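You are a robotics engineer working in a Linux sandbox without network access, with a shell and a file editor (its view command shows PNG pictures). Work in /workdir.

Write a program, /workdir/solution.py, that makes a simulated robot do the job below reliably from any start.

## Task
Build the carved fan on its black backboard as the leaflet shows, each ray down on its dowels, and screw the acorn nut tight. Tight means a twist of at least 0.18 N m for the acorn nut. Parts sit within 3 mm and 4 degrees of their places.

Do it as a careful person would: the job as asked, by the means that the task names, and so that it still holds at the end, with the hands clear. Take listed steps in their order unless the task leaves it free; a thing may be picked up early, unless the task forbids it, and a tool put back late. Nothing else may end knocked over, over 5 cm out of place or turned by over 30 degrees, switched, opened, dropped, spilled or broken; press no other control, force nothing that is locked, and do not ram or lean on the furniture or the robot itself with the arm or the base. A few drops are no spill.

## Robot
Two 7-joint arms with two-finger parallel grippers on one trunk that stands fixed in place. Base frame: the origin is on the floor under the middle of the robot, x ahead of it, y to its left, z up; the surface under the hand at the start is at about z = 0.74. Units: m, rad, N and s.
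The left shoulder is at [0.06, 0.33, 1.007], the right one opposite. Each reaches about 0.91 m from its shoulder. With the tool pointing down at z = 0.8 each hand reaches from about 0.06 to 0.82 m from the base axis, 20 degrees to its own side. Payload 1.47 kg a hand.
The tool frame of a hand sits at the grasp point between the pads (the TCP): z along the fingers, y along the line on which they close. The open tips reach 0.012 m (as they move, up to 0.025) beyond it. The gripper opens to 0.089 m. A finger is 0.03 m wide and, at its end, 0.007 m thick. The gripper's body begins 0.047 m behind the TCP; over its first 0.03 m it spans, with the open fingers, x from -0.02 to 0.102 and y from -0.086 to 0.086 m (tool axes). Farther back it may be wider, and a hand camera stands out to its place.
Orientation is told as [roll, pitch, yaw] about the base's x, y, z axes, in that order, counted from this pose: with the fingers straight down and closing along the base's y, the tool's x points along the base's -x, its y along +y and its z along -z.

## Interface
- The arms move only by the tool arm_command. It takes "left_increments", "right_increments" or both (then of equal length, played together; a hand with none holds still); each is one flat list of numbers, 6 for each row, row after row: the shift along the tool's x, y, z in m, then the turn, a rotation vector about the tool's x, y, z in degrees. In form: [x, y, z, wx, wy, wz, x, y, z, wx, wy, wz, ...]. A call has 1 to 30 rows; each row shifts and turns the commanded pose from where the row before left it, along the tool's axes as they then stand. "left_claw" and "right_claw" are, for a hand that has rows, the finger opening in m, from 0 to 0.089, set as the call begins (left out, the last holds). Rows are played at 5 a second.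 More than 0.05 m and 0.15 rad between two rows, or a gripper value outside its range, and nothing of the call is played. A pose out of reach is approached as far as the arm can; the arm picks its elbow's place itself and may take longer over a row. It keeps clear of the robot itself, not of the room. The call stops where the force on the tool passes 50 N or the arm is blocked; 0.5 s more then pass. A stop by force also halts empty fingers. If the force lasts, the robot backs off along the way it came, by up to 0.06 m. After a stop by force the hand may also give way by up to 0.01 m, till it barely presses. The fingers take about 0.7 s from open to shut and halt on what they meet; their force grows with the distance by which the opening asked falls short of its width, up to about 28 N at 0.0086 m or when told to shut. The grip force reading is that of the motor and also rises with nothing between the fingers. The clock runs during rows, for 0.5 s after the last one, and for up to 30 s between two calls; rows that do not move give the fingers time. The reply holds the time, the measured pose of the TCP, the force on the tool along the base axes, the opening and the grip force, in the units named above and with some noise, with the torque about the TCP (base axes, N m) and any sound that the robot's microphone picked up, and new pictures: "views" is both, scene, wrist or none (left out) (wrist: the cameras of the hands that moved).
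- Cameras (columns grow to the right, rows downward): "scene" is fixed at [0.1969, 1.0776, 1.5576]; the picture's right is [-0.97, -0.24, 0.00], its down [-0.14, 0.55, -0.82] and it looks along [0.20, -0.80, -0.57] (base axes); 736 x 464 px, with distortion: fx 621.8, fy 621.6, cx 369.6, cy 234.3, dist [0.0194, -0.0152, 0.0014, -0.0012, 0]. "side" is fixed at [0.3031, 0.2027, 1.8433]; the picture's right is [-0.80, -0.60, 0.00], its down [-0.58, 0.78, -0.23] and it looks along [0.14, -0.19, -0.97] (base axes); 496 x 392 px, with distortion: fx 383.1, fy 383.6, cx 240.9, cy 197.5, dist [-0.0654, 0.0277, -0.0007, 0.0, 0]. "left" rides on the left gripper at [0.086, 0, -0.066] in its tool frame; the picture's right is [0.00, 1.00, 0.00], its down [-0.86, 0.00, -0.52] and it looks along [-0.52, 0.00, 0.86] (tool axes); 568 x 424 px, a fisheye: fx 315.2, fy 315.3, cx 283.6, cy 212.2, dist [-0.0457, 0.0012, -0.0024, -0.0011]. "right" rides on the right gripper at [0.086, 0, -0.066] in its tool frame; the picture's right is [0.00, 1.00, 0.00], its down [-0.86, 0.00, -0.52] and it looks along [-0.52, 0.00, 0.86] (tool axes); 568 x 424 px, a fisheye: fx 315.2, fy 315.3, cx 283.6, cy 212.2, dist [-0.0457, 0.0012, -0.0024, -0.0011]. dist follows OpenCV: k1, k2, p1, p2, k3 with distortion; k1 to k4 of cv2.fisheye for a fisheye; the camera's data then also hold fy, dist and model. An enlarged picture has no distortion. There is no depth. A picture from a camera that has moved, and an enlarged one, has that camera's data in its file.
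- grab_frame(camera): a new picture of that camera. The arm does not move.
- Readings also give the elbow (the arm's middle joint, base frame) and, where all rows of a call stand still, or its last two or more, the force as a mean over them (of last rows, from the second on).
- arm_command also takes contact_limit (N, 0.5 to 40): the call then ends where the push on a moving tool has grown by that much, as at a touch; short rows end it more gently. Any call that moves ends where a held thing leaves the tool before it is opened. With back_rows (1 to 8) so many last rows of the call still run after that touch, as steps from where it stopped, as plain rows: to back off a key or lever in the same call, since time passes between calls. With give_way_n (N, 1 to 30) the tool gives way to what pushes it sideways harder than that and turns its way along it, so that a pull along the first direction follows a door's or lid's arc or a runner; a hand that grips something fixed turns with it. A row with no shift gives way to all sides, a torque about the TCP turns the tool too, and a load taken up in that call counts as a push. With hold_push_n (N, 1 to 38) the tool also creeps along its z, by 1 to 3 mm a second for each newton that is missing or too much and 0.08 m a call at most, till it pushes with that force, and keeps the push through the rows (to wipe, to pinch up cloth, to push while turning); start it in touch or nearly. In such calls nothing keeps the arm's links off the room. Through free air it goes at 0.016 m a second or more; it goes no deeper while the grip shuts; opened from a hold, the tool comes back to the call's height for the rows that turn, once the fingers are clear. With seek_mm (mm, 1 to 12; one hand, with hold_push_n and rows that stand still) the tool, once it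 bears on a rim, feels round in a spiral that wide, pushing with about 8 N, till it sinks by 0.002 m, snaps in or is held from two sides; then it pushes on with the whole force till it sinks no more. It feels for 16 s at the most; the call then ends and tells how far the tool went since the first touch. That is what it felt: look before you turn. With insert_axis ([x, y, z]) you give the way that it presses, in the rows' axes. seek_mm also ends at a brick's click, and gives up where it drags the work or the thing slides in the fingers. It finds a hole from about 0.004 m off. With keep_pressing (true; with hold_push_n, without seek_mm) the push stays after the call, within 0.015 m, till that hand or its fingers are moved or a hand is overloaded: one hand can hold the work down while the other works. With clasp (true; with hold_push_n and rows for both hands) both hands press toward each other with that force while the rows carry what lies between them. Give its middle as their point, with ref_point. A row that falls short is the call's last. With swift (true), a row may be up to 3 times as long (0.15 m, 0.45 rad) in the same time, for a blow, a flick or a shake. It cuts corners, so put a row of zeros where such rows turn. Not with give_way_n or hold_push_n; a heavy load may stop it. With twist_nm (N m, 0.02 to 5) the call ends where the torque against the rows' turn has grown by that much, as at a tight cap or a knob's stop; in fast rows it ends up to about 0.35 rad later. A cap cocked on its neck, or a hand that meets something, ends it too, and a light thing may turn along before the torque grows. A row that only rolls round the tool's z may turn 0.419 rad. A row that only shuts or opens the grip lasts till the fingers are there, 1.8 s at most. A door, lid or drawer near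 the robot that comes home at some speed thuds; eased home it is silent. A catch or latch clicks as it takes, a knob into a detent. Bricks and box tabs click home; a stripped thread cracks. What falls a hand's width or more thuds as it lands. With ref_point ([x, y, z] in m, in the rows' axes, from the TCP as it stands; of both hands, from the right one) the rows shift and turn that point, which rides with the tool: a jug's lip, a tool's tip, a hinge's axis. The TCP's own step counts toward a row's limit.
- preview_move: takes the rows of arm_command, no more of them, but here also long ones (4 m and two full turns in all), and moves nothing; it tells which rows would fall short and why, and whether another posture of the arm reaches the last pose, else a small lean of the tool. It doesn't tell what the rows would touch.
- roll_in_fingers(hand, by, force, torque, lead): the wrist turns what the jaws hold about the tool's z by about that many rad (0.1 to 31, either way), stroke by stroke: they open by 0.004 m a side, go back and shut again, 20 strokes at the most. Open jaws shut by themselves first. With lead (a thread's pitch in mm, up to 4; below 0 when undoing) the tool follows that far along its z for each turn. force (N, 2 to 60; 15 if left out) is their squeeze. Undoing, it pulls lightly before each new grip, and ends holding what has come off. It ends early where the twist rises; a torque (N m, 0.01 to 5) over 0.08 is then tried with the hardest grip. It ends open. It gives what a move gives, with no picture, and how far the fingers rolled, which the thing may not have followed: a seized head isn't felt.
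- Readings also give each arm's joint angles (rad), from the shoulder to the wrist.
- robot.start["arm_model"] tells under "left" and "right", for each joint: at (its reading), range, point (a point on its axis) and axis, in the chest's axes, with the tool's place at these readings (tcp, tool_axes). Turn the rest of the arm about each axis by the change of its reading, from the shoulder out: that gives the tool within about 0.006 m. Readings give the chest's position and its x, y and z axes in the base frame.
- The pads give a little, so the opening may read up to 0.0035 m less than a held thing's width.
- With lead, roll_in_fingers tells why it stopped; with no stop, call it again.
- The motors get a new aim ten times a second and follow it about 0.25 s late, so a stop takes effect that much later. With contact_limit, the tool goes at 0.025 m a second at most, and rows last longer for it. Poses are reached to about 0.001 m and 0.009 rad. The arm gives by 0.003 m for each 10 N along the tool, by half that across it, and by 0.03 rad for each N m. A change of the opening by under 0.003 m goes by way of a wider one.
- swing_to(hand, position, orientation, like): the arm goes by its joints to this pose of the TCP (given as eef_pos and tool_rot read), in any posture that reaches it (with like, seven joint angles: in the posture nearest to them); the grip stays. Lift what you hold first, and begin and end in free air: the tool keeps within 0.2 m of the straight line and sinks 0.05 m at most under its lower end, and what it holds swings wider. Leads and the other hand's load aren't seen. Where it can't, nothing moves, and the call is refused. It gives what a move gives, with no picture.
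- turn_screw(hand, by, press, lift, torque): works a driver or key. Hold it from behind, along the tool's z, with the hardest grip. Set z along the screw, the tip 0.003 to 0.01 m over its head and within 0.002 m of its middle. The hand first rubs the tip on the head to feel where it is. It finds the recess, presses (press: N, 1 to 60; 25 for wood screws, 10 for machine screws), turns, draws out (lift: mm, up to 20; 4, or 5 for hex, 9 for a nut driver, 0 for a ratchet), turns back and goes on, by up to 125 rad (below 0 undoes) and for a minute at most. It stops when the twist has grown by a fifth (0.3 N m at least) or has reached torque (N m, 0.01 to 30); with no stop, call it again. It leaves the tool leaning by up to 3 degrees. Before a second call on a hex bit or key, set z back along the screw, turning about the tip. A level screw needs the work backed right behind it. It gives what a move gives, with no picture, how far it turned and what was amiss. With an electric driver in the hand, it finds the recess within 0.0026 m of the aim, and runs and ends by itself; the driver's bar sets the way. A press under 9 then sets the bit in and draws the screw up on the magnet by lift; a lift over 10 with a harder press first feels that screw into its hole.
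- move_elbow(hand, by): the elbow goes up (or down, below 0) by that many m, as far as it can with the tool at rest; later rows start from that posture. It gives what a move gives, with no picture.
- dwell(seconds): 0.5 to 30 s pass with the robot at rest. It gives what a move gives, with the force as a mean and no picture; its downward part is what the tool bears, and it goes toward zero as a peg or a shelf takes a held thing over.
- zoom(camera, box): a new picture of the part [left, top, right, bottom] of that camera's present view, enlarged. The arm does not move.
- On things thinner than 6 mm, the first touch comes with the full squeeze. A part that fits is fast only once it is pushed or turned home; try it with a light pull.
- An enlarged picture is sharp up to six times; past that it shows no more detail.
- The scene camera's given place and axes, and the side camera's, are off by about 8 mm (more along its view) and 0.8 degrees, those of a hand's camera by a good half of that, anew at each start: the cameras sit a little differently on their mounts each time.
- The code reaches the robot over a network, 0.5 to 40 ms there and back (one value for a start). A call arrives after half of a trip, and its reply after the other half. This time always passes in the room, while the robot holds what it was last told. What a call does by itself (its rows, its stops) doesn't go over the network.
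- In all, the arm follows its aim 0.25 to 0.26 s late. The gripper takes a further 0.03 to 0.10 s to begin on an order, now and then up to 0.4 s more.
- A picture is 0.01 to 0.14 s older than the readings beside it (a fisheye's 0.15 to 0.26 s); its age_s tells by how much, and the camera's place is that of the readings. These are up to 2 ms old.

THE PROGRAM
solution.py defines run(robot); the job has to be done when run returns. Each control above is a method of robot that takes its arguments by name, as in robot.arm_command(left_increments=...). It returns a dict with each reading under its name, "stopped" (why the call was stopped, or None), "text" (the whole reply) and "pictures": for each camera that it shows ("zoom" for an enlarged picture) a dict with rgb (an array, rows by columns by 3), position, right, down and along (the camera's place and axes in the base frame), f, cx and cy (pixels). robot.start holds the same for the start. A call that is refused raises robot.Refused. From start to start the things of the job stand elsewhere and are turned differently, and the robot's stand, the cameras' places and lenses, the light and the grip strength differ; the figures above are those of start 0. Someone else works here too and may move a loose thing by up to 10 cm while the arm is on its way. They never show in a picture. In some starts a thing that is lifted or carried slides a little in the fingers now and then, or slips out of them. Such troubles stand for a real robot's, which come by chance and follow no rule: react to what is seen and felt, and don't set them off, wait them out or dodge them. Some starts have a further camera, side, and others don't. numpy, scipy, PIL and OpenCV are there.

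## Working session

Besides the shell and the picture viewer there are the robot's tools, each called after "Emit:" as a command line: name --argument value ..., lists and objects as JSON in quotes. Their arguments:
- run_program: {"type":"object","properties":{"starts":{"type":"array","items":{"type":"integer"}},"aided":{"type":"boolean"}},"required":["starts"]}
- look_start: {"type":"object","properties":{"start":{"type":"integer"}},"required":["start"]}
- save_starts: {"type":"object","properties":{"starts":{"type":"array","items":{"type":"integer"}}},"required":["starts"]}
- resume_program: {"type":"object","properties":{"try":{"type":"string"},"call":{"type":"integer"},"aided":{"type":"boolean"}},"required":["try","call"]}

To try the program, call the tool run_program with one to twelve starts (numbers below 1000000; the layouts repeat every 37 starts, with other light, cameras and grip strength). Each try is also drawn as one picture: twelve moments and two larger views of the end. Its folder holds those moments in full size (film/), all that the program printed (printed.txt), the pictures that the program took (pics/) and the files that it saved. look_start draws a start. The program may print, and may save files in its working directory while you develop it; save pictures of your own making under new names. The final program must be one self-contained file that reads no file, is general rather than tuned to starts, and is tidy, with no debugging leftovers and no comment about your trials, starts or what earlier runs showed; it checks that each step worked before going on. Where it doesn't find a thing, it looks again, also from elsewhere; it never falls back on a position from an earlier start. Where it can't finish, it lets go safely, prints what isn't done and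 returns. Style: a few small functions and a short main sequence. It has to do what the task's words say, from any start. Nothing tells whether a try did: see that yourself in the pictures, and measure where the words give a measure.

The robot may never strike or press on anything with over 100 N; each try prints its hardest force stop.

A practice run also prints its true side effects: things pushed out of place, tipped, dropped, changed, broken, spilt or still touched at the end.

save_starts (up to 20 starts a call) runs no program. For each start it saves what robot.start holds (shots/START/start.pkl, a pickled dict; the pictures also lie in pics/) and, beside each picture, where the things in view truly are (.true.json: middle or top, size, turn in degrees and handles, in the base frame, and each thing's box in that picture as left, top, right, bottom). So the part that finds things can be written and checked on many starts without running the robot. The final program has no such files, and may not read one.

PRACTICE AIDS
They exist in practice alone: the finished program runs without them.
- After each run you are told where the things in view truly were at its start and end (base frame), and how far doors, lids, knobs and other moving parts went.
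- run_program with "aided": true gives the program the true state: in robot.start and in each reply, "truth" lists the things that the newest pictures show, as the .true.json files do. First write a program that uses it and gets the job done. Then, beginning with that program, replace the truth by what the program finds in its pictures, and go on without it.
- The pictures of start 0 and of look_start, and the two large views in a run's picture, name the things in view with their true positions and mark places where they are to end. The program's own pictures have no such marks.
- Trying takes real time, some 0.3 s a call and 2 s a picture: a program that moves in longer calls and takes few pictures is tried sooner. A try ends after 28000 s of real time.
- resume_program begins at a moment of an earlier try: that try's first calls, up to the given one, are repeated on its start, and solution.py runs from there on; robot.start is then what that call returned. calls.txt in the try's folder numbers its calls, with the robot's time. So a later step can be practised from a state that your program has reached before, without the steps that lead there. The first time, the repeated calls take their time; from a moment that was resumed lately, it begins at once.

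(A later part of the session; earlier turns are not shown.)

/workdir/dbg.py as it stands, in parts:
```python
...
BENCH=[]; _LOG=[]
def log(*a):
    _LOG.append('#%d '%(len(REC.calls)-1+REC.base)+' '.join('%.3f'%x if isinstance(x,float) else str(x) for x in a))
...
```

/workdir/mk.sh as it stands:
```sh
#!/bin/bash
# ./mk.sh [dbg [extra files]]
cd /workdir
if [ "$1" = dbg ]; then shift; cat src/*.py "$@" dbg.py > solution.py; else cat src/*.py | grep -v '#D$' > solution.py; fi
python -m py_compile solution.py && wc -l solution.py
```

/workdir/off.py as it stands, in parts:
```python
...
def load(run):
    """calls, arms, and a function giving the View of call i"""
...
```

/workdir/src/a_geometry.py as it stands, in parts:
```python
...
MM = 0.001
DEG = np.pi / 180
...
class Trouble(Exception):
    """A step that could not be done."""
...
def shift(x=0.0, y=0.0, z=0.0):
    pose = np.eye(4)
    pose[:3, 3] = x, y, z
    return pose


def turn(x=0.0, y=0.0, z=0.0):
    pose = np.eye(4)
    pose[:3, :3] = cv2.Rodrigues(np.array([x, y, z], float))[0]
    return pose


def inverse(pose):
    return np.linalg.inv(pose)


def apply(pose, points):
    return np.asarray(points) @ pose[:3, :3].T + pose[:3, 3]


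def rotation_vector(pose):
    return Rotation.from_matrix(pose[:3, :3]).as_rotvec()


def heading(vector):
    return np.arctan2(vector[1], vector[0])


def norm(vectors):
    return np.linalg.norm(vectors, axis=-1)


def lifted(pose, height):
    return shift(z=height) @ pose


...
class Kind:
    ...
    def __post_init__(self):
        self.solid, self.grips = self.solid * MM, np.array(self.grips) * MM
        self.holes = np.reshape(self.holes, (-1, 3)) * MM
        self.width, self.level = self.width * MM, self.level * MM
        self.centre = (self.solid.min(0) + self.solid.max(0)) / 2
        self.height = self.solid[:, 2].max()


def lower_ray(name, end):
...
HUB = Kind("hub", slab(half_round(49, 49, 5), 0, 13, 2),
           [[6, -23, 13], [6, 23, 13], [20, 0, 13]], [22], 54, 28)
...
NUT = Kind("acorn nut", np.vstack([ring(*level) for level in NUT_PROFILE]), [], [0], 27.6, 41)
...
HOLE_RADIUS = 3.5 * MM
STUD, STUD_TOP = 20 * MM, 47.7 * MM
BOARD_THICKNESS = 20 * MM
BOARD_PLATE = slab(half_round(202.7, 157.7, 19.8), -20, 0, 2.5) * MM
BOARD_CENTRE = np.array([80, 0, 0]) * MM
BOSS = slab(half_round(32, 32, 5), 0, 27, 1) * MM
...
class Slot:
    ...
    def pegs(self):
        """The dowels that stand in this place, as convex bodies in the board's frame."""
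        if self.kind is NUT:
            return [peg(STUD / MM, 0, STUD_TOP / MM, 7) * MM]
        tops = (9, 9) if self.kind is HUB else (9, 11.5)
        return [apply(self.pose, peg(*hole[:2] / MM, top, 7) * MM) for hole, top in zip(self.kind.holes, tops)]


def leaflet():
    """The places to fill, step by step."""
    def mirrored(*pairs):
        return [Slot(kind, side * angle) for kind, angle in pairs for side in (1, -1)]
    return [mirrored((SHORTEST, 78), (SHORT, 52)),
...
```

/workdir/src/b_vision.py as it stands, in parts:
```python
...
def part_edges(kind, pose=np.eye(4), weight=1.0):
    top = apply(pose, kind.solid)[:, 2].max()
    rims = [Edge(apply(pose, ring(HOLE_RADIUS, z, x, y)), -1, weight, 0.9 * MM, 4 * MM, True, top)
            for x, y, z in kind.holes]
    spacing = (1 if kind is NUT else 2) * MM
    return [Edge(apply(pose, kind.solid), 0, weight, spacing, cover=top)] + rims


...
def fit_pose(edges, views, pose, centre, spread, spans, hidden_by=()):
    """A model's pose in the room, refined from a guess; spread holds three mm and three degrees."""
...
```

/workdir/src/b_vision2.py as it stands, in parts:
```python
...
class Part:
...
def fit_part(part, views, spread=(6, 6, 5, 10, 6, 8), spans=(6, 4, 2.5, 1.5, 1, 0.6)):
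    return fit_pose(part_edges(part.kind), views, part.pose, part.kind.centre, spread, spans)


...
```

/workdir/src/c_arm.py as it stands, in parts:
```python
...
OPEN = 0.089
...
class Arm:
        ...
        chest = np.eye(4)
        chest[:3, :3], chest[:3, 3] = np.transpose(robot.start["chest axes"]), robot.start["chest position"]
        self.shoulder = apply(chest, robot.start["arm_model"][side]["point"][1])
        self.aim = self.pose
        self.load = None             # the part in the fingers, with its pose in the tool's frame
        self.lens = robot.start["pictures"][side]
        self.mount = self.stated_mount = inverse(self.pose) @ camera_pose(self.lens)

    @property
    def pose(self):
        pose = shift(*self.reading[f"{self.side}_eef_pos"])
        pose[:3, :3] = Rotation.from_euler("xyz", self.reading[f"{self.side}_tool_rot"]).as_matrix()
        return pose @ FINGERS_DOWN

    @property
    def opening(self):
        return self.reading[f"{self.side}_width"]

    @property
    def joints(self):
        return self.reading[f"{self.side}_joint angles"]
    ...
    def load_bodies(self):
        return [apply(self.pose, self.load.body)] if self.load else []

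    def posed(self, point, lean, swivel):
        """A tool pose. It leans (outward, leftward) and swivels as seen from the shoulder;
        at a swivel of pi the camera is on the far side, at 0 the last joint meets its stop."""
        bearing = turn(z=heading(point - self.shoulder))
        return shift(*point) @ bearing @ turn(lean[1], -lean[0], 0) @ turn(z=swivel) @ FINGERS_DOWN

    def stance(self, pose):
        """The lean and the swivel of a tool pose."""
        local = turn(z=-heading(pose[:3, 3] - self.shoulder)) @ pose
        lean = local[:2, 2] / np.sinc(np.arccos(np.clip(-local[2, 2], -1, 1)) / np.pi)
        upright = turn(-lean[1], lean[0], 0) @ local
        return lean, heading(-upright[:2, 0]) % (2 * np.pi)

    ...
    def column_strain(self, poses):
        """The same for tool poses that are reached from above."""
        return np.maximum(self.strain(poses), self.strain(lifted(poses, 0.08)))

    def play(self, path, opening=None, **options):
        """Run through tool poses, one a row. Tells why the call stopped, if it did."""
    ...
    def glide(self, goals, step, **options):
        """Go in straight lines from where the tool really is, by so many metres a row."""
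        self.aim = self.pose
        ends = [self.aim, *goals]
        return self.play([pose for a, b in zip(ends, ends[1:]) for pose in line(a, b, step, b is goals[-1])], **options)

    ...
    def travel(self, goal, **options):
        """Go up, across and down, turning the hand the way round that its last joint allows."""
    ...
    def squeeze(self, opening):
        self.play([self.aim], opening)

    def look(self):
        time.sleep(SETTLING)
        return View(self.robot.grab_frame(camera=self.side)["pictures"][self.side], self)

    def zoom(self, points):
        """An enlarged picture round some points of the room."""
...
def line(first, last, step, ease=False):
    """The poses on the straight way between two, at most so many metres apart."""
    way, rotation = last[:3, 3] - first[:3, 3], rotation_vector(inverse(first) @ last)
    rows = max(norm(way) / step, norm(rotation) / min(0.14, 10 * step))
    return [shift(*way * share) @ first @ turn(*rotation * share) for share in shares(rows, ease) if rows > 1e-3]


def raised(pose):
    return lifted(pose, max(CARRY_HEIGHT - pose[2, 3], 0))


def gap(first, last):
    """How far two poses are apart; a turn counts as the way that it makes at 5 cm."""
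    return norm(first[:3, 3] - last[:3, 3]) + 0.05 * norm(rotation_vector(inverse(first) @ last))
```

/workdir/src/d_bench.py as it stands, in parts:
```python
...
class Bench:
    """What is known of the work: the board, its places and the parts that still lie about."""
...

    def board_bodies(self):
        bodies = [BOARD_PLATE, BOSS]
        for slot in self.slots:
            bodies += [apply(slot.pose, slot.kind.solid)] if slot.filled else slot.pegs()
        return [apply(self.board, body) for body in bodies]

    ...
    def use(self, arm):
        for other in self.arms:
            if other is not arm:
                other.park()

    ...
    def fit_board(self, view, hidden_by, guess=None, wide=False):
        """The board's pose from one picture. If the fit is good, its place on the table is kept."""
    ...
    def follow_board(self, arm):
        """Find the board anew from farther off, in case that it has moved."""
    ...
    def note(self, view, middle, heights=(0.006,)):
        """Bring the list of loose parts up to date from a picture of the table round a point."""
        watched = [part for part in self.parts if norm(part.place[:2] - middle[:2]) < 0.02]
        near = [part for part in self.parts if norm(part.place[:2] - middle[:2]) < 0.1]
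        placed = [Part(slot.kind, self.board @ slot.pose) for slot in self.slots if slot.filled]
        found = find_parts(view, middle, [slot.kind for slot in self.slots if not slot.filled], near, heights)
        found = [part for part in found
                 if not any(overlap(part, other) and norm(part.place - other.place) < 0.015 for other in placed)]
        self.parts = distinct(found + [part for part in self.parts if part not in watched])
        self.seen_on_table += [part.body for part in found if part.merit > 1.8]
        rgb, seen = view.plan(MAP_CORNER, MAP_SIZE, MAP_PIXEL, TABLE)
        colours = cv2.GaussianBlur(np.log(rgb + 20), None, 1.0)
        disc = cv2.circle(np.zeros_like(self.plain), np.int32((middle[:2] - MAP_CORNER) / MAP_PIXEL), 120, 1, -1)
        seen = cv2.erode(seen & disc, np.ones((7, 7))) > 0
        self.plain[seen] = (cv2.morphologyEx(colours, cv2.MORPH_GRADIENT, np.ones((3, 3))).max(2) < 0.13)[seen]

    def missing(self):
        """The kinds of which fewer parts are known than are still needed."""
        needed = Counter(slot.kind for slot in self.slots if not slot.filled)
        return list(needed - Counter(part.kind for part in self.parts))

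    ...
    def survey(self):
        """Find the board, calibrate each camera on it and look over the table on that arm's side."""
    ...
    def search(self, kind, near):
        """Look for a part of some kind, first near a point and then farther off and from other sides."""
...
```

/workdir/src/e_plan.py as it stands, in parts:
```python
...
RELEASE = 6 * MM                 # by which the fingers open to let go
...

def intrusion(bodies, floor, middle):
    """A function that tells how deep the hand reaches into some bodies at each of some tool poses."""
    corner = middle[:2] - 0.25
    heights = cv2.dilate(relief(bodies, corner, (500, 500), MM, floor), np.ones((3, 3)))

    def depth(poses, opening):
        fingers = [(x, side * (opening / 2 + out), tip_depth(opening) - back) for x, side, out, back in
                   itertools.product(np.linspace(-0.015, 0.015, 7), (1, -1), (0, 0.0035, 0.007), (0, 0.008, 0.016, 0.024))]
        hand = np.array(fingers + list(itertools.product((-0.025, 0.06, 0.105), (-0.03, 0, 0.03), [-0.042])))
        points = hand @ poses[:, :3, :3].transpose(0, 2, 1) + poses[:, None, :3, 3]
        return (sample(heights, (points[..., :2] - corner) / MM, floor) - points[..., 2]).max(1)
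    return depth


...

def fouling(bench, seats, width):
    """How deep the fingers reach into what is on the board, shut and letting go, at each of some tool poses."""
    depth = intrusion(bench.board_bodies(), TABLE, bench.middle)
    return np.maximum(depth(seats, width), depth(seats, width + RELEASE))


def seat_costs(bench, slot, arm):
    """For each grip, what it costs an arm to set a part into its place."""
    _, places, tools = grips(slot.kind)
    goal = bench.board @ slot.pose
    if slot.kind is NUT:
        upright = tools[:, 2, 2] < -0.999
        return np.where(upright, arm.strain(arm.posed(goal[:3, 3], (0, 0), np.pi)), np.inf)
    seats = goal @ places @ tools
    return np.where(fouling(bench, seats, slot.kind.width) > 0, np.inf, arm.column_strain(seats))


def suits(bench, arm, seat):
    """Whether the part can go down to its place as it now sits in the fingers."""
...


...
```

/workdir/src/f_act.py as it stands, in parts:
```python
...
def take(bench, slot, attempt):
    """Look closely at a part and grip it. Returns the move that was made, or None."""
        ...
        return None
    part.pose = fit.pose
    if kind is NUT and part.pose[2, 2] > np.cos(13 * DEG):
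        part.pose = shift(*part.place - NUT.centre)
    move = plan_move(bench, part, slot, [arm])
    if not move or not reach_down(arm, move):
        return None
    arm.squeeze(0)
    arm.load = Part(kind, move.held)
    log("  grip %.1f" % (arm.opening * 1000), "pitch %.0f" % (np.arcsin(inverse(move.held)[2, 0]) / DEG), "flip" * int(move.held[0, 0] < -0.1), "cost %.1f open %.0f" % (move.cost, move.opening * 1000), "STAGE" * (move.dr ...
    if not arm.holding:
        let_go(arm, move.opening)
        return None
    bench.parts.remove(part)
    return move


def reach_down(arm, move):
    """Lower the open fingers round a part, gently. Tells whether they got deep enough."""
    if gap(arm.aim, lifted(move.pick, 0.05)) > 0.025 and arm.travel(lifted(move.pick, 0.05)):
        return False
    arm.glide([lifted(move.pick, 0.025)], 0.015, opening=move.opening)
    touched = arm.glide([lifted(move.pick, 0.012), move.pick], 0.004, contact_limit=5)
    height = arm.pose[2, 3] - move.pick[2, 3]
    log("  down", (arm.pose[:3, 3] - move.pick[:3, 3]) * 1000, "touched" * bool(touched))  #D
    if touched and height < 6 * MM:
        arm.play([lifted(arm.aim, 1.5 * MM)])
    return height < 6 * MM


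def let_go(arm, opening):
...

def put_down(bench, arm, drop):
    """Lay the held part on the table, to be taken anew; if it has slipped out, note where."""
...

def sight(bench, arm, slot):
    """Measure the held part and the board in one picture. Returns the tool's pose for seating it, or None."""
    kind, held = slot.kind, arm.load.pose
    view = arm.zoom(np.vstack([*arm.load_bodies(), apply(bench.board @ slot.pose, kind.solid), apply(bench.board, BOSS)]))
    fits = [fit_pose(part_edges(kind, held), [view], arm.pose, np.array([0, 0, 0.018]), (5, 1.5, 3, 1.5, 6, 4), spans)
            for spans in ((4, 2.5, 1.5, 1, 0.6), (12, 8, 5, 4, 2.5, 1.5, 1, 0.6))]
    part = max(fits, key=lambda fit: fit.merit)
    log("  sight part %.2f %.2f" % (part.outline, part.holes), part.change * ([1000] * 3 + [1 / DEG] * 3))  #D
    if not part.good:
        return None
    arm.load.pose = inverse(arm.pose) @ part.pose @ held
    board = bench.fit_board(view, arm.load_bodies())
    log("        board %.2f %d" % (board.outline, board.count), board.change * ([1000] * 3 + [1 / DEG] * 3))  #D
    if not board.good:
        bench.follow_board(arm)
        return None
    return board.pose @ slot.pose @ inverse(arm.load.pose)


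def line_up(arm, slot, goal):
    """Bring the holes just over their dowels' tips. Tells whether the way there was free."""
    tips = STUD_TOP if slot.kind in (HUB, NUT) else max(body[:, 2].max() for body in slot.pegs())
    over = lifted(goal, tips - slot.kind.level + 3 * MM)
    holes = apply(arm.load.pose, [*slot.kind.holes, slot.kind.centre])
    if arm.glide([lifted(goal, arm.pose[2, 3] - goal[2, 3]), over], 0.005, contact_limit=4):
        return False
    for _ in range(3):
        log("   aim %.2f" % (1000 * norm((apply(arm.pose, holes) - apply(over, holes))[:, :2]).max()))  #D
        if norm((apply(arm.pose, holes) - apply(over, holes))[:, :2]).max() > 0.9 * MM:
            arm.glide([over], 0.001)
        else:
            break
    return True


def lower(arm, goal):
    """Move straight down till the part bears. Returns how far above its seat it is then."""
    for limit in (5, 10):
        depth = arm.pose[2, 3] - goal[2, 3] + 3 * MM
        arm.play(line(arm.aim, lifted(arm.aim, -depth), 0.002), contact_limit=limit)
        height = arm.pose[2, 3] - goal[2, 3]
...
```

```bash
cd /workdir && cp -r src src_014 && python - <<'E'
import re
def sub(f,a,b,n=1):
    s=open(f).read(); assert a in s,(f,a); open(f,'w').write(s.replace(a,b,n))
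A,C,Ee,F='src/a_geometry.py','src/c_arm.py','src/e_plan.py','src/f_act.py'
sub(A,"""        self.height = self.solid[:, 2].max()
""","""        self.height = self.solid[:, 2].max()
        self.marks = self.holes if len(self.holes) else np.zeros((1, 3))
""")
sub(A,"STUD, STUD_TOP = 20 * MM, 47.7 * MM\n","STUD, STUD_TOP = 20 * MM, 47.7 * MM\nTHREAD_PITCH = 1.0               # mm\nTWIST = 0.25                     # N m, safely over the 0.18 that counts as tight\n")
sub(A,'''for hole, top in zip(self.kind.holes, tops)]
''','''for hole, top in zip(self.kind.holes, tops)]

    def offset(self, board, pose):
        """How far a part at some pose is beside this place, and how far above it."""
        off = apply(inverse(board @ self.pose) @ pose, self.kind.marks) - self.kind.marks
        return norm(off[:, :2]).max(), off[:, 2].max()
''')
sub(C,'''    def look(self):''','''    def roll(self, by):
        """Screw what stands between the fingers down by so many rad. Tells whether it came tight."""
        self.reading = self.robot.roll_in_fingers(hand=self.side, by=by, lead=THREAD_PITCH, torque=TWIST)
        self.aim = self.pose
        return "torque asked" in (self.reading["stopped"] or "")

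    def look(self):''')
sub(Ee,'''def intrusion(bodies, floor, middle):''','''def intrusion(bodies, floor, middle, margin=1):''')
sub(Ee,'''np.ones((3, 3)))

    def depth''','''np.ones((2 * margin + 1, 2 * margin + 1)))

    def depth''')
sub(Ee,'''def fouling(bench, seats, width):''','''def fouling(bench, seats, width, margin=1):''')
sub(Ee,'''TABLE, bench.middle)
    return np.maximum''','''TABLE, bench.middle, margin)
    return np.maximum''')
sub(Ee,'''    return np.where(fouling(bench, seats, slot.kind.width) > 0, np.inf, arm.column_strain(seats))
''','''    blocked, narrow = (fouling(bench, seats, slot.kind.width, margin) > 0 for margin in (1, 5))
    return np.where(blocked, np.inf, arm.column_strain(seats) + 0.4 * narrow)


def seating(board, slot, arm):
    """The tool's pose that has the held part in its place; with the nut, it stands upright and free to roll."""
    place = board @ slot.pose
    if slot.kind is not NUT:
        return place @ inverse(arm.load.pose)
    upright = arm.posed(place[:3, 3], (0, 0), np.pi)
    return shift(*(place - upright @ arm.load.pose)[:3, 3]) @ upright
''')
sub(F,'''    arm.load = Part(kind, move.held)
''','''    shallow = (arm.pose - part.pose @ inverse(move.held))[2, 3]
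    arm.load = Part(kind, inverse(arm.pose) @ lifted(arm.pose @ move.held, -shallow))
''')
sub(F,'''    if touched and height < 6 * MM:
        arm.play([lifted(arm.aim, 1.5 * MM)])
    return height < 6 * MM
''','''    if touched and height < 5 * MM:
        arm.play([lifted(arm.aim, 1.5 * MM)])
    return height < 8 * MM
''')
s=open(F).read(); s=s[:s.index('def sight(')]
s+='''def sight(bench, arm, slot):
    """Measure the held part and the board in one picture. Returns the tool's pose for seating it, or None."""
    kind, held = slot.kind, arm.load.pose
    view = arm.zoom(np.vstack([*arm.load_bodies(), apply(bench.board @ slot.pose, kind.solid), bench.boss]))
    spread = (3, 1.5, 1.5, 1, 2, 0.1) if kind is NUT else (5, 1.5, 3, 1.5, 6, 4)
    fits = [fit_pose(part_edges(kind, held), [view], arm.pose, np.array([0, 0, 0.018]), spread, spans)
            for spans in ((4, 2.5, 1.5, 1, 0.6), (12, 8, 5, 4, 2.5, 1.5, 1, 0.6))]
    part = max(fits, key=lambda fit: fit.merit)
    log("  sight part %.2f %.2f" % (part.outline, part.holes), part.change * ([1000] * 3 + [1 / DEG] * 3))  #D
    if not part.good:
        return None
    arm.load.pose = inverse(arm.pose) @ part.pose @ held
    board = bench.fit_board(view, arm.load_bodies())
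    log("        board %.2f %d" % (board.outline, board.count), board.change * ([1000] * 3 + [1 / DEG] * 3))  #D
    if not board.good:
        bench.follow_board(arm)
        return None
    return seating(board.pose, slot, arm)


def line_up(arm, slot, goal):
    """Bring the holes just over their dowels' tips. Tells whether the way there was free."""
    tips = STUD_TOP if slot.kind in (HUB, NUT) else max(body[:, 2].max() for body in slot.pegs())
    over = lifted(goal, tips - slot.kind.level + 3 * MM)
    holes = apply(arm.load.pose, slot.kind.marks)
    if arm.glide([lifted(goal, arm.pose[2, 3] - goal[2, 3]), over], 0.005, contact_limit=4):
        return False
    for _ in range(3):
        log("   aim %.2f" % (1000 * norm((apply(arm.pose, holes) - apply(over, holes))[:, :2]).max()))  #D
        if norm((apply(arm.pose, holes) - apply(over, holes))[:, :2]).max() > 0.9 * MM:
            arm.glide([over], 0.001)
        else:
            break
    return True


def lower(arm, goal):
    """Move straight down till the part bears. Tells whether it is in its seat, or the nut on its stud."""
    for limit in (5, 10):
        depth = arm.pose[2, 3] - goal[2, 3] + 3 * MM
        arm.play(line(arm.aim, lifted(arm.aim, -depth), 0.002), contact_limit=limit)
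        height = arm.pose[2, 3] - goal[2, 3]
        log("  lowered", (arm.pose[:3, 3] - goal[:3, 3]) * 1000, rotation_vector(arm.pose @ inverse(goal)) / DEG, arm.reading[f"{arm.side}_wrist_force"], arm.reading[f"{arm.side}_wrist_torque"])  #D
        if arm.load.kind is NUT:
            return height < 10 * MM
        if not 1.5 * MM < height < 7 * MM:
            break
    return height < 3.5 * MM


def seat(bench, arm, slot):
    """Set the held part onto its dowels, feeling about if they don't take it. Tells whether it went down."""
    beside, above = slot.offset(bench.board, arm.pose @ arm.load.pose)
    if beside < 4 * MM and above < (10 if slot.kind is NUT else 3) * MM:
        return True
    height = STUD_TOP - slot.kind.level + (0.022 if slot.kind is NUT else 0.01)
    for x, y in ((0, 0), (0, 0), (0, 0), (1.3, 0), (-1.3, 0), (0, 1.3), (0, -1.3)):
        hover = lifted(seating(bench.board, slot, arm), height)
        if gap(arm.aim, hover) < 0.06:
            arm.glide([lifted(arm.pose, max(hover[2, 3] - arm.pose[2, 3], 0)), hover], 0.006)
        else:
            arm.travel(hover)
        goal = sight(bench, arm, slot) if arm.holding else None
        if not arm.holding or goal is not None and not suits(bench, arm, goal):
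            return False
        if goal is not None and line_up(arm, slot, goal @ shift(x * MM, y * MM)) and lower(arm, goal):
            return arm.holding
    return False


def measure(bench, arm, slot):
    """Look at a part that was let go in its place. Returns its pose and how far above its seat it is, or None."""
    body = apply(bench.board @ slot.pose, slot.kind.solid)
    view = arm.zoom(np.vstack([body, bench.boss]))
    board = bench.fit_board(view, [body])
    spread = (0.5, 0.5, 4, 1, 1, 0.1) if slot.kind is NUT else (2, 2, 4, 3, 3, 2)
    fit = fit_part(Part(slot.kind, board.pose @ slot.pose), [view], spread, (4, 2.5, 1.5, 1, 0.6))
    beside, above = slot.offset(board.pose, fit.pose)
    log("  inspect %.2f %.2f board %.2f %d" % (fit.outline, fit.holes, board.outline, board.count), np.array([beside, above]) * 1000, board.change * ([1000] * 3 + [1 / DEG] * 3))  #D
    bench.last_seen = body.mean(0)
    return above if fit.outline > 0.5 and beside < 3 * MM else np.inf


def draw_back(arm):
    arm.glide([lifted(arm.pose, 0.045)], 0.012)
    arm.glide([shift(*-0.04 * arm.aim[:2, 0]) @ raised(arm.aim)], 0.02, opening=OPEN)


def release(bench, arm, slot):
    """Let go of a seated part and draw back. Tells whether it lies down in its place."""
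    let_go(arm, arm.opening + RELEASE)
    draw_back(arm)
    return measure(bench, arm, slot) < 3 * MM


def screw(bench, arm, slot):
    """Turn the nut down its stud, looking between the turns. Tells whether it ended tight on the hub."""
    grip_height, arm.load = arm.load.pose[2, 3], None
    for by in (6, 15, 12, 6, 6, 6, 6):
        tight = arm.roll(by)
        above = measure(bench, arm, slot)
        log("   tool", (arm.pose - bench.board @ slot.pose)[:3, 3] * 1000, grip_height * 1000, np.array(arm.stance(arm.pose)[0]) / DEG, "board", bench.board[:3, 3] * 1000, heading(bench.board[:2, 0]) / DEG)  #D
        if above == np.inf or tight and above < 2.5 * MM:
            draw_back(arm)
            return above < np.inf
        point = apply(bench.board @ slot.pose, [0, 0, above + grip_height])
        arm.glide([arm.posed(point, (0, 0), arm.stance(arm.pose)[1])], 0.001)
    raise Trouble("the acorn nut did not come tight")


def fill(bench, slot):
    """Fetch a part and set it into its place, as often as it takes."""
    for attempt in range(10):
        if not any(part.kind is slot.kind for part in bench.parts):
            bench.search(slot.kind, bench.last_seen)
        move = take(bench, slot, attempt)
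        if move and move.drop is None and seat(bench, move.arm, slot):
            slot.filled = (screw if slot.kind is NUT else release)(bench, move.arm, slot)
            if slot.filled:
                return
        elif move:
            put_down(bench, move.arm, move.drop)
    raise Trouble(f"the {slot.kind.name} could not be set in its place")


def run(robot):
    bench = Bench(robot)
    BENCH.append(bench)  #D
    try:
        bench.survey()
        log("survey: missing", [kind.name for kind in bench.missing()], len(bench.parts))  #D
        for slot in bench.slots:
            fill(bench, slot)
    except Trouble as trouble:
        print(f"Not done: {trouble}.")
    bench.use(None)
'''
open(F,'w').write(s)
sub('src/d_bench.py','''    def board_bodies(self):''','''    @property
    def boss(self):
        return apply(self.board, BOSS)

    def board_bodies(self):''')
E
cat > x_nut.py <<'E'

def run(robot):
    bench=Bench(robot); BENCH.append(bench); bench.survey()
    fill(bench,bench.slots[-2]); slot=bench.slots[-1]
    global draw_back
    keep=draw_back; A=[]
    _screw=globals()['screw']
    def sc(b,arm,s):
        global draw_back
        A.append(arm); draw_back=lambda a:None
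        try: ok=_screw(b,arm,s)
        finally: draw_back=keep
        if not ok: keep(arm)
        return ok
    globals()['screw']=sc
    fill(bench,slot); arm=A[-1]; s=arm.side
    def tq(): return arm.reading[f'{s}_wrist_torque'][2]
    def bd():
        a=measure(bench,arm,slot); log('   board',bench.board[:3,3]*1000,heading(bench.board[:2,0])/DEG)
    # go to mid swivel and feel the twist both ways
    point=apply(bench.board@slot.pose,[0,0,.030]); keep(arm); arm.travel(arm.posed(point+[0,0,.03],(0,0),np.pi),opening=.045); bd()
    point=apply(bench.board@slot.pose,[0,0,.030]); arm.glide([arm.posed(point,(0,0),np.pi)],.003,contact_limit=4); bd()
    arm.squeeze(0); arm.play([arm.aim]*3); p0=arm.pose; out=[(0,tq())]
    for i in range(9):
        arm.play([arm.aim@turn(z=-1.0*DEG)]+[arm.aim@turn(z=-1.0*DEG)]*2); out.append((round(rotation_vector(inverse(p0)@arm.pose)[2]/DEG,1),tq()))
    log('back',out); arm.squeeze(.042); bd()
    arm.squeeze(0); arm.play([arm.aim]*3); p0=arm.pose; out=[(0,tq())]
    for i in range(14):
        arm.play([arm.aim@turn(z=2.0*DEG)]+[arm.aim@turn(z=2.0*DEG)]*2); out.append((round(rotation_vector(inverse(p0)@arm.pose)[2]/DEG,1),tq()))
    log('fwd',out); arm.squeeze(.042); bd()
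    keep(arm); bench.use(None)
E
./mk.sh dbg x_nut.py
```

```text
1385 solution.py
```

Emit:
run_program --starts '[30,34,9,2]'

```text
start 30: the program ran to its end; ended at 138 s after 58 calls; force stops 0; side effects: none; picture: runs/016_start30/film.png
truly, at the start (base frame, m): half-round backboard middle [0.609, 0.08, 0.774], turned -90.0 degrees; shortest walnut ray middle [0.633, 0.277, 0.756], turned 0.0 degrees; short walnut ray middle [0.721, 0.438, 0.756], turned -17.0 degrees; long walnut ray middle [0.487, 0.338, 0.756], turned 0.0 degrees; longest walnut ray middle [0.494, 0.46, 0.756], turned 0.0 degrees; long walnut ray middle [0.487, 0.399, 0.756], turned 0.0 degrees; short walnut ray middle [0.48, 0.277, 0.756], turned 0.0 degrees; shortest walnut ray middle [0.65, 0.33, 0.756], turned 7.0 degrees; short lime ray middle [0.726, -0.232, 0.747], turned 123.0 degrees; middle cherry ray middle [0.456, -0.428, 0.747], turned 63.0 degrees; long lime ray middle [0.478, -0.303, 0.756], turned 0.0 degrees; long lime ray middle [0.478, -0.241, 0.756], turned 0.0 degrees; middle cherry ray middle [0.471, -0.179, 0.756], turned 0.0 degrees; short lime ray middle [0.604, -0.117, 0.756], turned 0.0 degrees; half-round hub middle [0.427, -0.08, 0.754], turned 75.0 degrees; acorn nut middle [0.736, -0.16, 0.754], turned 158.0 degrees
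truly, at the end (base frame, m): half-round backboard middle [0.61, 0.08, 0.774], turned -90.0 degrees; shortest walnut ray middle [0.633, 0.277, 0.756], turned 0.0 degrees; short walnut ray middle [0.721, 0.438, 0.756], turned -17.0 degrees; long walnut ray middle [0.487, 0.338, 0.756], turned 0.0 degrees; longest walnut ray middle [0.494, 0.46, 0.756], turned 0.0 degrees; long walnut ray middle [0.487, 0.399, 0.756], turned 0.0 degrees; short walnut ray middle [0.48, 0.277, 0.756], turned 0.0 degrees; shortest walnut ray middle [0.65, 0.33, 0.756], turned 7.0 degrees; short lime ray middle [0.726, -0.232, 0.747], turned 123.0 degrees; middle cherry ray middle [0.456, -0.428, 0.747], turned 63.0 degrees; long lime ray middle [0.478, -0.303, 0.756], turned 0.0 degrees; long lime ray middle [0.478, -0.241, 0.756], turned 0.0 degrees; middle cherry ray middle [0.471, -0.179, 0.756], turned 0.0 degrees; short lime ray middle [0.604, -0.117, 0.756], turned 0.0 degrees; half-round hub middle [0.54, 0.081, 0.794], turned -90.0 degrees; acorn nut middle [0.736, -0.16, 0.754], turned 158.0 degrees
Traceback (most recent call last):
  File "solution.py", line 1380, in run
    try: _run(REC)
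         ~~~~^^^^^
  File "solution.py", line 1330, in run
    fill(bench,slot); arm=A[-1]; s=arm.side
    ~~~~^^^^^^^^^^^^
  File "solution.py", line 1294, in fill
    move = take(bench, slot, attempt)
  File "solution.py", line 1115, in take
    part, move = choose(bench, slot)
                 ~~~~~~^^^^^^^^^^^^^
  File "solution.py", line 1109, in choose
    raise Trouble(f"the {slot.kind.name} lies where the hands cannot take it")
<run_path>.Trouble: the acorn nut lies where the hands cannot take it

real 239 cpu 39

start 34: the program ran to its end; ended at 395 s after 133 calls; force stops 0; side effects: none; picture: runs/016_start34/film.png
truly, at the start (base frame, m): half-round backboard middle [0.61, -0.02, 0.774], turned -90.0 degrees; shortest walnut ray middle [0.633, 0.177, 0.756], turned 0.0 degrees; short walnut ray middle [0.64, 0.299, 0.756], turned 0.0 degrees; long walnut ray middle [0.487, 0.238, 0.756], turned 0.0 degrees; longest walnut ray middle [0.49, 0.346, 0.756], turned 0.0 degrees; long walnut ray middle [0.487, 0.299, 0.756], turned 0.0 degrees; short walnut ray middle [0.749, 0.127, 0.747], turned 90.0 degrees; shortest walnut ray middle [0.633, 0.238, 0.756], turned 0.0 degrees; short lime ray middle [0.61, -0.294, 0.756], turned 1.0 degrees; middle cherry ray middle [0.476, -0.234, 0.756], turned 1.0 degrees; long lime ray middle [0.554, -0.474, 0.753], turned -42.0 degrees; long lime ray middle [0.428, -0.367, 0.756], turned 54.0 degrees; middle cherry ray middle [0.432, -0.051, 0.747], turned 77.0 degrees; short lime ray middle [0.609, -0.232, 0.756], turned 1.0 degrees; half-round hub middle [0.655, -0.387, 0.755], turned -89.0 degrees; acorn nut middle [0.708, -0.289, 0.76], turned 39.0 degrees
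truly, at the end (base frame, m): half-round backboard middle [0.606, -0.02, 0.774], turned -90.0 degrees; shortest walnut ray middle [0.633, 0.177, 0.756], turned 0.0 degrees; short walnut ray middle [0.64, 0.299, 0.756], turned 0.0 degrees; long walnut ray middle [0.487, 0.238, 0.756], turned 0.0 degrees; longest walnut ray middle [0.49, 0.346, 0.756], turned 0.0 degrees; long walnut ray middle [0.487, 0.299, 0.756], turned 0.0 degrees; short walnut ray middle [0.749, 0.127, 0.747], turned 90.0 degrees; shortest walnut ray middle [0.633, 0.238, 0.756], turned 0.0 degrees; short lime ray middle [0.61, -0.294, 0.756], turned 1.0 degrees; middle cherry ray middle [0.476, -0.234, 0.756], turned 1.0 degrees; long lime ray middle [0.554, -0.474, 0.753], turned -42.0 degrees; long lime ray middle [0.428, -0.367, 0.756], turned 54.0 degrees; middle cherry ray middle [0.432, -0.051, 0.747], turned 77.0 degrees; short lime ray middle [0.609, -0.232, 0.756], turned 1.0 degrees; half-round hub middle [0.537, -0.02, 0.794], turned -89.0 degrees; acorn nut middle [0.535, -0.02, 0.817], turned 130.0 degrees
real 605 cpu 51

start 9: the program ran to its end; ended at 392 s after 138 calls; force stops 0; side effects: none; picture: runs/016_start9/film.png
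truly, at the start (base frame, m): half-round backboard middle [0.71, -0.07, 0.774], turned -90.0 degrees; shortest walnut ray middle [0.733, 0.127, 0.756], turned 0.0 degrees; short walnut ray middle [0.758, 0.283, 0.756], turned -83.0 degrees; long walnut ray middle [0.49, 0.149, 0.747], turned -84.0 degrees; longest walnut ray middle [0.576, 0.296, 0.756], turned 3.0 degrees; long walnut ray middle [0.587, 0.249, 0.756], turned 0.0 degrees; short walnut ray middle [0.552, 0.059, 0.752], turned 98.0 degrees; shortest walnut ray middle [0.733, 0.188, 0.756], turned 0.0 degrees; short lime ray middle [0.696, -0.337, 0.756], turned 1.0 degrees; middle cherry ray middle [0.563, -0.276, 0.756], turned 1.0 degrees; long lime ray middle [0.57, -0.494, 0.756], turned 132.0 degrees; long lime ray middle [0.571, -0.4, 0.756], turned 1.0 degrees; middle cherry ray middle [0.563, -0.338, 0.756], turned 1.0 degrees; short lime ray middle [0.535, -0.099, 0.747], turned -54.0 degrees; half-round hub middle [0.749, -0.425, 0.755], turned 7.0 degrees; acorn nut middle [0.832, -0.326, 0.756], turned 51.0 degrees
truly, at the end (base frame, m): half-round backboard middle [0.708, -0.07, 0.774], turned -89.0 degrees; shortest walnut ray middle [0.733, 0.127, 0.756], turned 0.0 degrees; short walnut ray middle [0.758, 0.283, 0.756], turned -83.0 degrees; long walnut ray middle [0.49, 0.149, 0.747], turned -84.0 degrees; longest walnut ray middle [0.576, 0.296, 0.756], turned 3.0 degrees; long walnut ray middle [0.587, 0.249, 0.756], turned 0.0 degrees; short walnut ray middle [0.552, 0.059, 0.752], turned 98.0 degrees; shortest walnut ray middle [0.733, 0.188, 0.756], turned 0.0 degrees; short lime ray middle [0.696, -0.337, 0.756], turned 1.0 degrees; middle cherry ray middle [0.563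, -0.276, 0.756], turned 1.0 degrees; long lime ray middle [0.57, -0.494, 0.756], turned 132.0 degrees; long lime ray middle [0.571, -0.4, 0.756], turned 1.0 degrees; middle cherry ray middle [0.563, -0.338, 0.756], turned 1.0 degrees; short lime ray middle [0.535, -0.099, 0.747], turned -54.0 degrees; half-round hub middle [0.638, -0.071, 0.794], turned -89.0 degrees; acorn nut middle [0.637, -0.071, 0.817], turned 124.0 degrees
real 610 cpu 39

start 2: the program ran to its end; ended at 437 s after 147 calls; force stops 0; side effects: none; picture: runs/016_start2/film.png
truly, at the start (base frame, m): half-round backboard middle [0.626, 0.031, 0.774], turned -13.0 degrees; shortest walnut ray middle [0.766, 0.232, 0.757], turned -6.0 degrees; short walnut ray middle [0.787, 0.347, 0.754], turned 179.0 degrees; long walnut ray middle [0.537, 0.288, 0.756], turned 0.0 degrees; longest walnut ray middle [0.544, 0.41, 0.756], turned 0.0 degrees; long walnut ray middle [0.537, 0.349, 0.756], turned 0.0 degrees; short walnut ray middle [0.53, 0.227, 0.756], turned 0.0 degrees; shortest walnut ray middle [0.683, 0.288, 0.756], turned 0.0 degrees; short lime ray middle [0.586, -0.501, 0.747], turned 150.0 degrees; middle cherry ray middle [0.521, -0.167, 0.756], turned 0.0 degrees; long lime ray middle [0.528, -0.353, 0.756], turned 0.0 degrees; long lime ray middle [0.528, -0.291, 0.756], turned 0.0 degrees; middle cherry ray middle [0.521, -0.229, 0.756], turned 0.0 degrees; short lime ray middle [0.654, -0.167, 0.756], turned 0.0 degrees; half-round hub middle [0.731, -0.293, 0.755], turned 133.0 degrees; acorn nut middle [0.556, -0.413, 0.756], turned 153.0 degrees
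truly, at the end (base frame, m): half-round backboard middle [0.625, 0.03, 0.774], turned -13.0 degrees; shortest walnut ray middle [0.766, 0.232, 0.757], turned -6.0 degrees; short walnut ray middle [0.787, 0.347, 0.754], turned 179.0 degrees; long walnut ray middle [0.537, 0.288, 0.756], turned 0.0 degrees; longest walnut ray middle [0.544, 0.41, 0.756], turned 0.0 degrees; long walnut ray middle [0.537, 0.349, 0.756], turned 0.0 degrees; short walnut ray middle [0.53, 0.227, 0.756], turned 0.0 degrees; shortest walnut ray middle [0.683, 0.288, 0.756], turned 0.0 degrees; short lime ray middle [0.586, -0.501, 0.747], turned 150.0 degrees; middle cherry ray middle [0.521, -0.167, 0.756], turned 0.0 degrees; long lime ray middle [0.528, -0.353, 0.756], turned 0.0 degrees; long lime ray middle [0.528, -0.291, 0.756], turned 0.0 degrees; middle cherry ray middle [0.521, -0.229, 0.756], turned 0.0 degrees; short lime ray middle [0.654, -0.167, 0.756], turned 0.0 degrees; half-round hub middle [0.609, -0.037, 0.794], turned -13.0 degrees; acorn nut middle [0.609, -0.039, 0.817], turned -116.0 degrees
real 649 cpu 63
```

```bash
cd /workdir && for s in 34 9 2; do echo == $s; sed -n '/take acorn/,$p' runs/016_start$s/log.txt | cut -c1-330 | sed 's/  */ /g; s/np.float64//g'; done
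```

```text
== 34
#60 take acorn nut 0.000 right [ 708.1 -286.6 757.8] cost 5.7 STAGE
#64 fit 0.86 1.00 [ 707.7 -288.6 760.7] tilt 15
#66 down [ 0.1 0.5 -0.1] 
#67 grip 27.6 pitch 10 cost 2.8 open 42 STAGE
#69 put down [460.2 36.5 759.5] 0.027
#70 take acorn nut 0.000 right [460.2 36.5 759.5] cost 0.0 
#75 fit 0.96 1.00 [459.2 36.4 757.3] tilt 3
#77 down [0.4 0.8 0.2] 
#78 grip 26.8 pitch -0 cost 0.0 open 42 
#80 sight part 1.00 1.00 [ 0.7 0.6 -0.4 -0.2 0.5 0. ]
#80 board 0.83 90 [-0.9 -0.4 0. -0. -0. 0.2]
#80 fouling -4.5 strain 0.00
#81 aim 0.84
#82 lowered [0.7 0. 8. ] [ 0.2 -0.2 -0.2] [0.6, 0.5, -0.2] [-0.03, -0.02, -0.03]
#83 * roll_in_fingers {'hand': 'right', 'by': 6, 'lead': 1.0, 'torque': 0.25} None {'t': 216.3, 'fingers rolled': 6.004, 'strokes': 4}
#84 inspect 0.97 1.00 board 0.97 67 [1.4 5.6] [-1.3 -0.2 0.1 0. -0. 0.2]
#84 tool [ 0.7 0.1 37. ] 29.556 [-0. -0.] board [515.6 -20.7 759.4] 0.442
#86 * roll_in_fingers {'hand': 'right', 'by': 15, 'lead': 1.0, 'torque': 0.25} None {'t': 268.8, 'fingers rolled': 14.992, 'strokes': 6}
#87 inspect 0.92 1.00 board 0.95 112 [0.9 2.7] [ 0.1 0.7 0.3 -0. -0. -0.4]
#87 tool [ 0.7 0.1 34.6] 29.556 [0.6 0.4] board [515.7 -19.5 759.4] 0.042
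#89 * roll_in_fingers {'hand': 'right', 'by': 12, 'lead': 1.0, 'torque': 0.25} None {'t': 319.0, 'fingers rolled': 12.008, 'strokes': 5}
#90 inspect 0.97 1.00 board 0.92 80 [1.3 1.3] [-1.3 0.4 -0.1 0. -0. 0.3]
#90 tool [ 1.7 -0.9 30.9] 29.556 [-0.1 0.7] board [514.3 -19.5 759.4] 0.384
#92 * roll_in_fingers {'hand': 'right', 'by': 6, 'lead': 1.0, 'torque': 0.25} the twist at the wrist rose to the torque asked for {'t': 345.5, 'fingers rolled': 3.595, 'strokes': 4}
#93 inspect 0.96 1.00 board 0.91 49 [1.4 0.9] [-1.2 -0.7 -0.2 -0. -0. 0.2]
#93 tool [ 1.8 -0.3 29.8] 29.556 [-0.4 0.3] board [513.1 -20.5 759.4] 0.567
#97 inspect 1.00 1.00 board 1.00 104 [0.8 0.8] [ 0.7 -0.8 -0. 0. -0. -0. ]
#97 board [513.8 -21.3 759.4] 0.560
#99 inspect 0.94 1.00 board 0.98 53 [0.4 0.2] [-0.1 0.6 -0.1 0. -0. 0.4]
#99 board [513.7 -21.2 759.4] 0.910
#110 back [(0, -0.09), ((-0.7), -0.08), ((-1.7), -0.16), ((-2.8), -0.18), ((-3.6), -0.23), ((-4.6), -0.11), ((-5.9), -0.13), ((-6.7), -0.16), ((-7.6), -0.25), ((-8.9), -0.1)]
#112 inspect 0.90 1.00 board 0.98 61 [0.4 0.4] [ 0.1 -0.5 -0. -0. -0. -0.2]
#112 board [513.8 -21.4 759.4] 0.665
#128 fwd [(0, 0.07), ((1.7), 0.19), ((3.6), 0.15), ((5.5), 0.08), ((7.6), 0.09), ((9.6), -0.05), ((11.7), 0.1), ((13.6), 0.06), ((15.4), 0.26), ((17.4), 0.25), ((19.3), 0.19), ((21.2), 0.2), ((23.6), 0.29), (np
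#130 inspect 0.97 1.00 board 0.98 84 [1.3 0.8] [-0.4 0.9 0. -0. -0. 0.2]
#130 board [513.4 -20.7 759.4] 0.871
== 9
#64 take acorn nut 0.000 right [ 832.4 -326.7 757.3] cost 3.1 STAGE
#68 fit 1.00 1.00 [ 832.3 -325.9 757.4] tilt 0
#70 down [ 1.9 -0.1 0.3] 
#71 grip 27.6 pitch 30 cost 3.2 open 42 STAGE
#73 put down [556.1 -42.7 757.1] 0.028
#74 take acorn nut 0.000 right [556.1 -42.7 757.1] cost 0.0 
#79 fit 0.98 1.00 [555.6 -43.4 757.1] tilt 1
#81 down [-0.4 0.6 0.8] 
#82 grip 27.1 pitch -0 cost 0.0 open 42 
#84 sight part 1.00 1.00 [ 1.2 0.5 0.8 0.1 -0. -0. ]
#84 board 0.64 79 [-0.5 -0.2 0.4 -0. -0. 0.5]
#84 fouling -7.1 strain 0.00
#85 aim 1.44
#86 aim 0.31
#87 lowered [0.4 0.3 8.1] [-0.4 -0. 0. ] [0.4, 0.2, 0.2] [-0.03, 0.06, -0.01]
#88 * roll_in_fingers {'hand': 'right', 'by': 6, 'lead': 1.0, 'torque': 0.25} None {'t': 205.0, 'fingers rolled': 6.004, 'strokes': 3}
#89 inspect 0.99 1.00 board 0.96 153 [1.1 6.5] [-0.1 -0.1 0.1 0.1 -0.1 -0.3]
#89 tool [-0.9 0.3 39.3] 31.655 [ 0.2 -0.4] board [617.7 -70.5 759.1] 0.247
#91 * roll_in_fingers {'hand': 'right', 'by': 15, 'lead': 1.0, 'torque': 0.25} None {'t': 264.1, 'fingers rolled': 14.992, 'strokes': 6}
#92 inspect 0.96 1.00 board 0.97 121 [0.9 3.1] [-0.6 -0.5 1.3 -0. -0.1 -0.1]
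#92 tool [ 0. 0.3 36. ] 31.655 [0.1 0.9] board [617.1 -70.9 759.1] 0.184
#94 * roll_in_fingers {'hand': 'right', 'by': 12, 'lead': 1.0, 'torque': 0.25} None {'t': 314.0, 'fingers rolled': 12.008, 'strokes': 5}
#95 inspect 0.97 1.00 board 0.95 86 [1.3 1.6] [-0.9 0.1 0.7 0. 0. -0.1]
#95 tool [ 1. 0.3 32.9] 31.655 [-0.7 0.3] board [616.2 -70.7 759.1] 0.127
#97 * roll_in_fingers {'hand': 'right', 'by': 6, 'lead': 1.0, 'torque': 0.25} the twist at the wrist rose to the torque asked for {'t': 339.8, 'fingers rolled': 3.281, 'strokes': 3}
#98 inspect 0.97 1.00 board 0.99 66 [1.6 1. ] [-0.9 -0.2 0.6 -0. 0. 0. ]
#98 tool [ 1. 1. 33.5] 31.655 [-0.1 -0.2] board [615.3 -70.9 759.1] 0.151
#102 inspect 0.99 1.00 board 0.99 99 [1.4 0.8] [ 0.1 -1.2 0.1 0. 0. -0. ]
#102 board [615.4 -72. 759.1] 0.107
#104 inspect 0.98 1.00 board 0.98 97 [1.2 0.6] [-0.2 2. 0.6 -0. 0. 1.1]
#104 board [615.2 -71.6 759.1] 1.232
#115 back [(0, -0.02), ((-0.7), -0.22), ((-1.8), -0.27), ((-2.6), -0.17), ((-3.9), -0.19), ((-4.7), -0.18), ((-6.1), -0.1), ((-6.9), -0.11), ((-7.6), -0.19), ((-8.9), -0.05)]
#117 inspect 0.98 1.00 board 0.97 101 [1.2 0.5] [ 0.5 -1.5 0.4 0. 0. -0.6]
#117 board [615.7 -72.2 759.1] 0.634
#133 fwd [(0, 0.05), ((1.6), 0.06), ((3.4), 0.11), ((5.2), 0.14), ((7.3), 0.14), ((9.4), 0.17), ((11.3), 0.2), ((13.4), 0.3), ((15.4), 0.31), ((17.1), 0.17), ((19.4), 0.17), ((21.3), 0.22), ((23.6), 0.22), (np.
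#135 inspect 0.97 1.00 board 0.98 89 [1.5 0.6] [-0.3 2.3 0.6 -0. 0. 1.4]
#135 board [615.5 -71.9 759.1] 2.074
== 2
#83 take acorn nut 0.000 right [ 556.4 -410.8 759.7] cost 0.0 
#85 * swing_to right None {'t': 211.2}
#89 fit 0.98 1.00 [ 556.1 -414.1 756.4] tilt 3
#91 down [-0.5 -0.6 -0.6] 
#92 grip 27.8 pitch -0 cost 0.0 open 42 
#94 sight part 1.00 1.00 [ 0.4 1.4 -0.4 -0.2 0.5 0. ]
#94 board 0.96 107 [-0.3 0.8 -0. -0. 0. 0.2]
#94 fouling -4.8 strain 0.00
#95 aim 0.63
#96 lowered [-0.1 0.1 6.8] [ 0.2 0.1 -0.1] [0.5, -0.5, -0.3] [0.02, 0.07, 0.0]
#97 * roll_in_fingers {'hand': 'right', 'by': 6, 'lead': 1.0, 'torque': 0.25} None {'t': 250.0, 'fingers rolled': 6.004, 'strokes': 3}
#98 inspect 0.99 1.00 board 0.87 115 [0.9 5.7] [ 1. 0.2 -0.1 -0. -0. -0.6]
#98 tool [ 0.3 0.6 35.7] 29.827 [0.1 0.1] board [604.5 -58.2 759.5] 76.782
#100 * roll_in_fingers {'hand': 'right', 'by': 15, 'lead': 1.0, 'torque': 0.25} None {'t': 309.9, 'fingers rolled': 14.992, 'strokes': 6}
#101 inspect 1.00 1.00 board 0.87 85 [1. 3.6] [-0.6 0.1 -0.6 -0. -0.1 0.1]
#101 tool [ 0.5 -0.1 33.1] 29.827 [-1.1 0. ] board [604.5 -58.8 759.5] 76.916
#103 * roll_in_fingers {'hand': 'right', 'by': 12, 'lead': 1.0, 'torque': 0.25} None {'t': 359.4, 'fingers rolled': 12.008, 'strokes': 5}
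#104 inspect 1.00 1.00 board 0.82 113 [1.1 1.2] [-0.5 0.7 -0. -0. -0.1 -0. ]
#104 tool [ 0. 0.8 31.6] 29.827 [ 1.1 -0.7] board [603.6 -59. 759.5] 76.892
#106 * roll_in_fingers {'hand': 'right', 'by': 6, 'lead': 1.0, 'torque': 0.25} the twist at the wrist rose to the torque asked for {'t': 386.6, 'fingers rolled': 3.421, 'strokes': 4}
#107 inspect 0.99 1.00 board 0.93 137 [0.9 0.4] [-0.3 -0.4 0. -0. 0.1 -0. ]
#107 tool [ 0.3 0.7 30.7] 29.827 [ 0.3 -0. ] board [603.9 -59.4 759.5] 76.877
#111 inspect 1.00 1.00 board 0.94 89 [1.1 0.9] [-0.3 1.2 -0.5 0. -0. 0.3]
#111 board [603.1 -59.5 759.5] 77.186
#113 inspect 0.99 1.00 board 1.00 87 [1.2 0.6] [ 0.1 -0.3 -0.5 0. -0. -0.1]
#113 board [603.3 -59.5 759.5] 77.082
#124 back [(0, 0.02), ((-0.6), -0.23), ((-1.3), -0.28), ((-2.4), -0.16), ((-3.7), -0.07), ((-4.4), -0.19), ((-5.7), -0.13), ((-6.5), -0.23), ((-7.7), -0.09), ((-8.5), -0.23)]
#126 inspect 1.00 1.00 board 0.90 93 [0.5 0.3] [-0.5 -1.7 0.2 0. -0. -0.8]
#126 board [603.7 -60. 759.5] 76.243
#142 fwd [(0, -0.01), ((1.9), 0.04), ((3.8), 0.02), ((5.8), 0.06), ((7.7), 0.21), ((9.7), 0.14), ((11.8), 0.18), ((13.5), 0.14), ((15.5), 0.24), ((17.6), 0.23), ((19.5), 0.35), ((21.7), 0.35), ((23.4), 0.22), (
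#144 inspect 0.96 1.00 board 0.93 113 [1.5 0.5] [ 0.3 2.1 -0.6 0.1 -0.1 0.8]
#144 board [602.8 -59.5 759.5] 77.073
```

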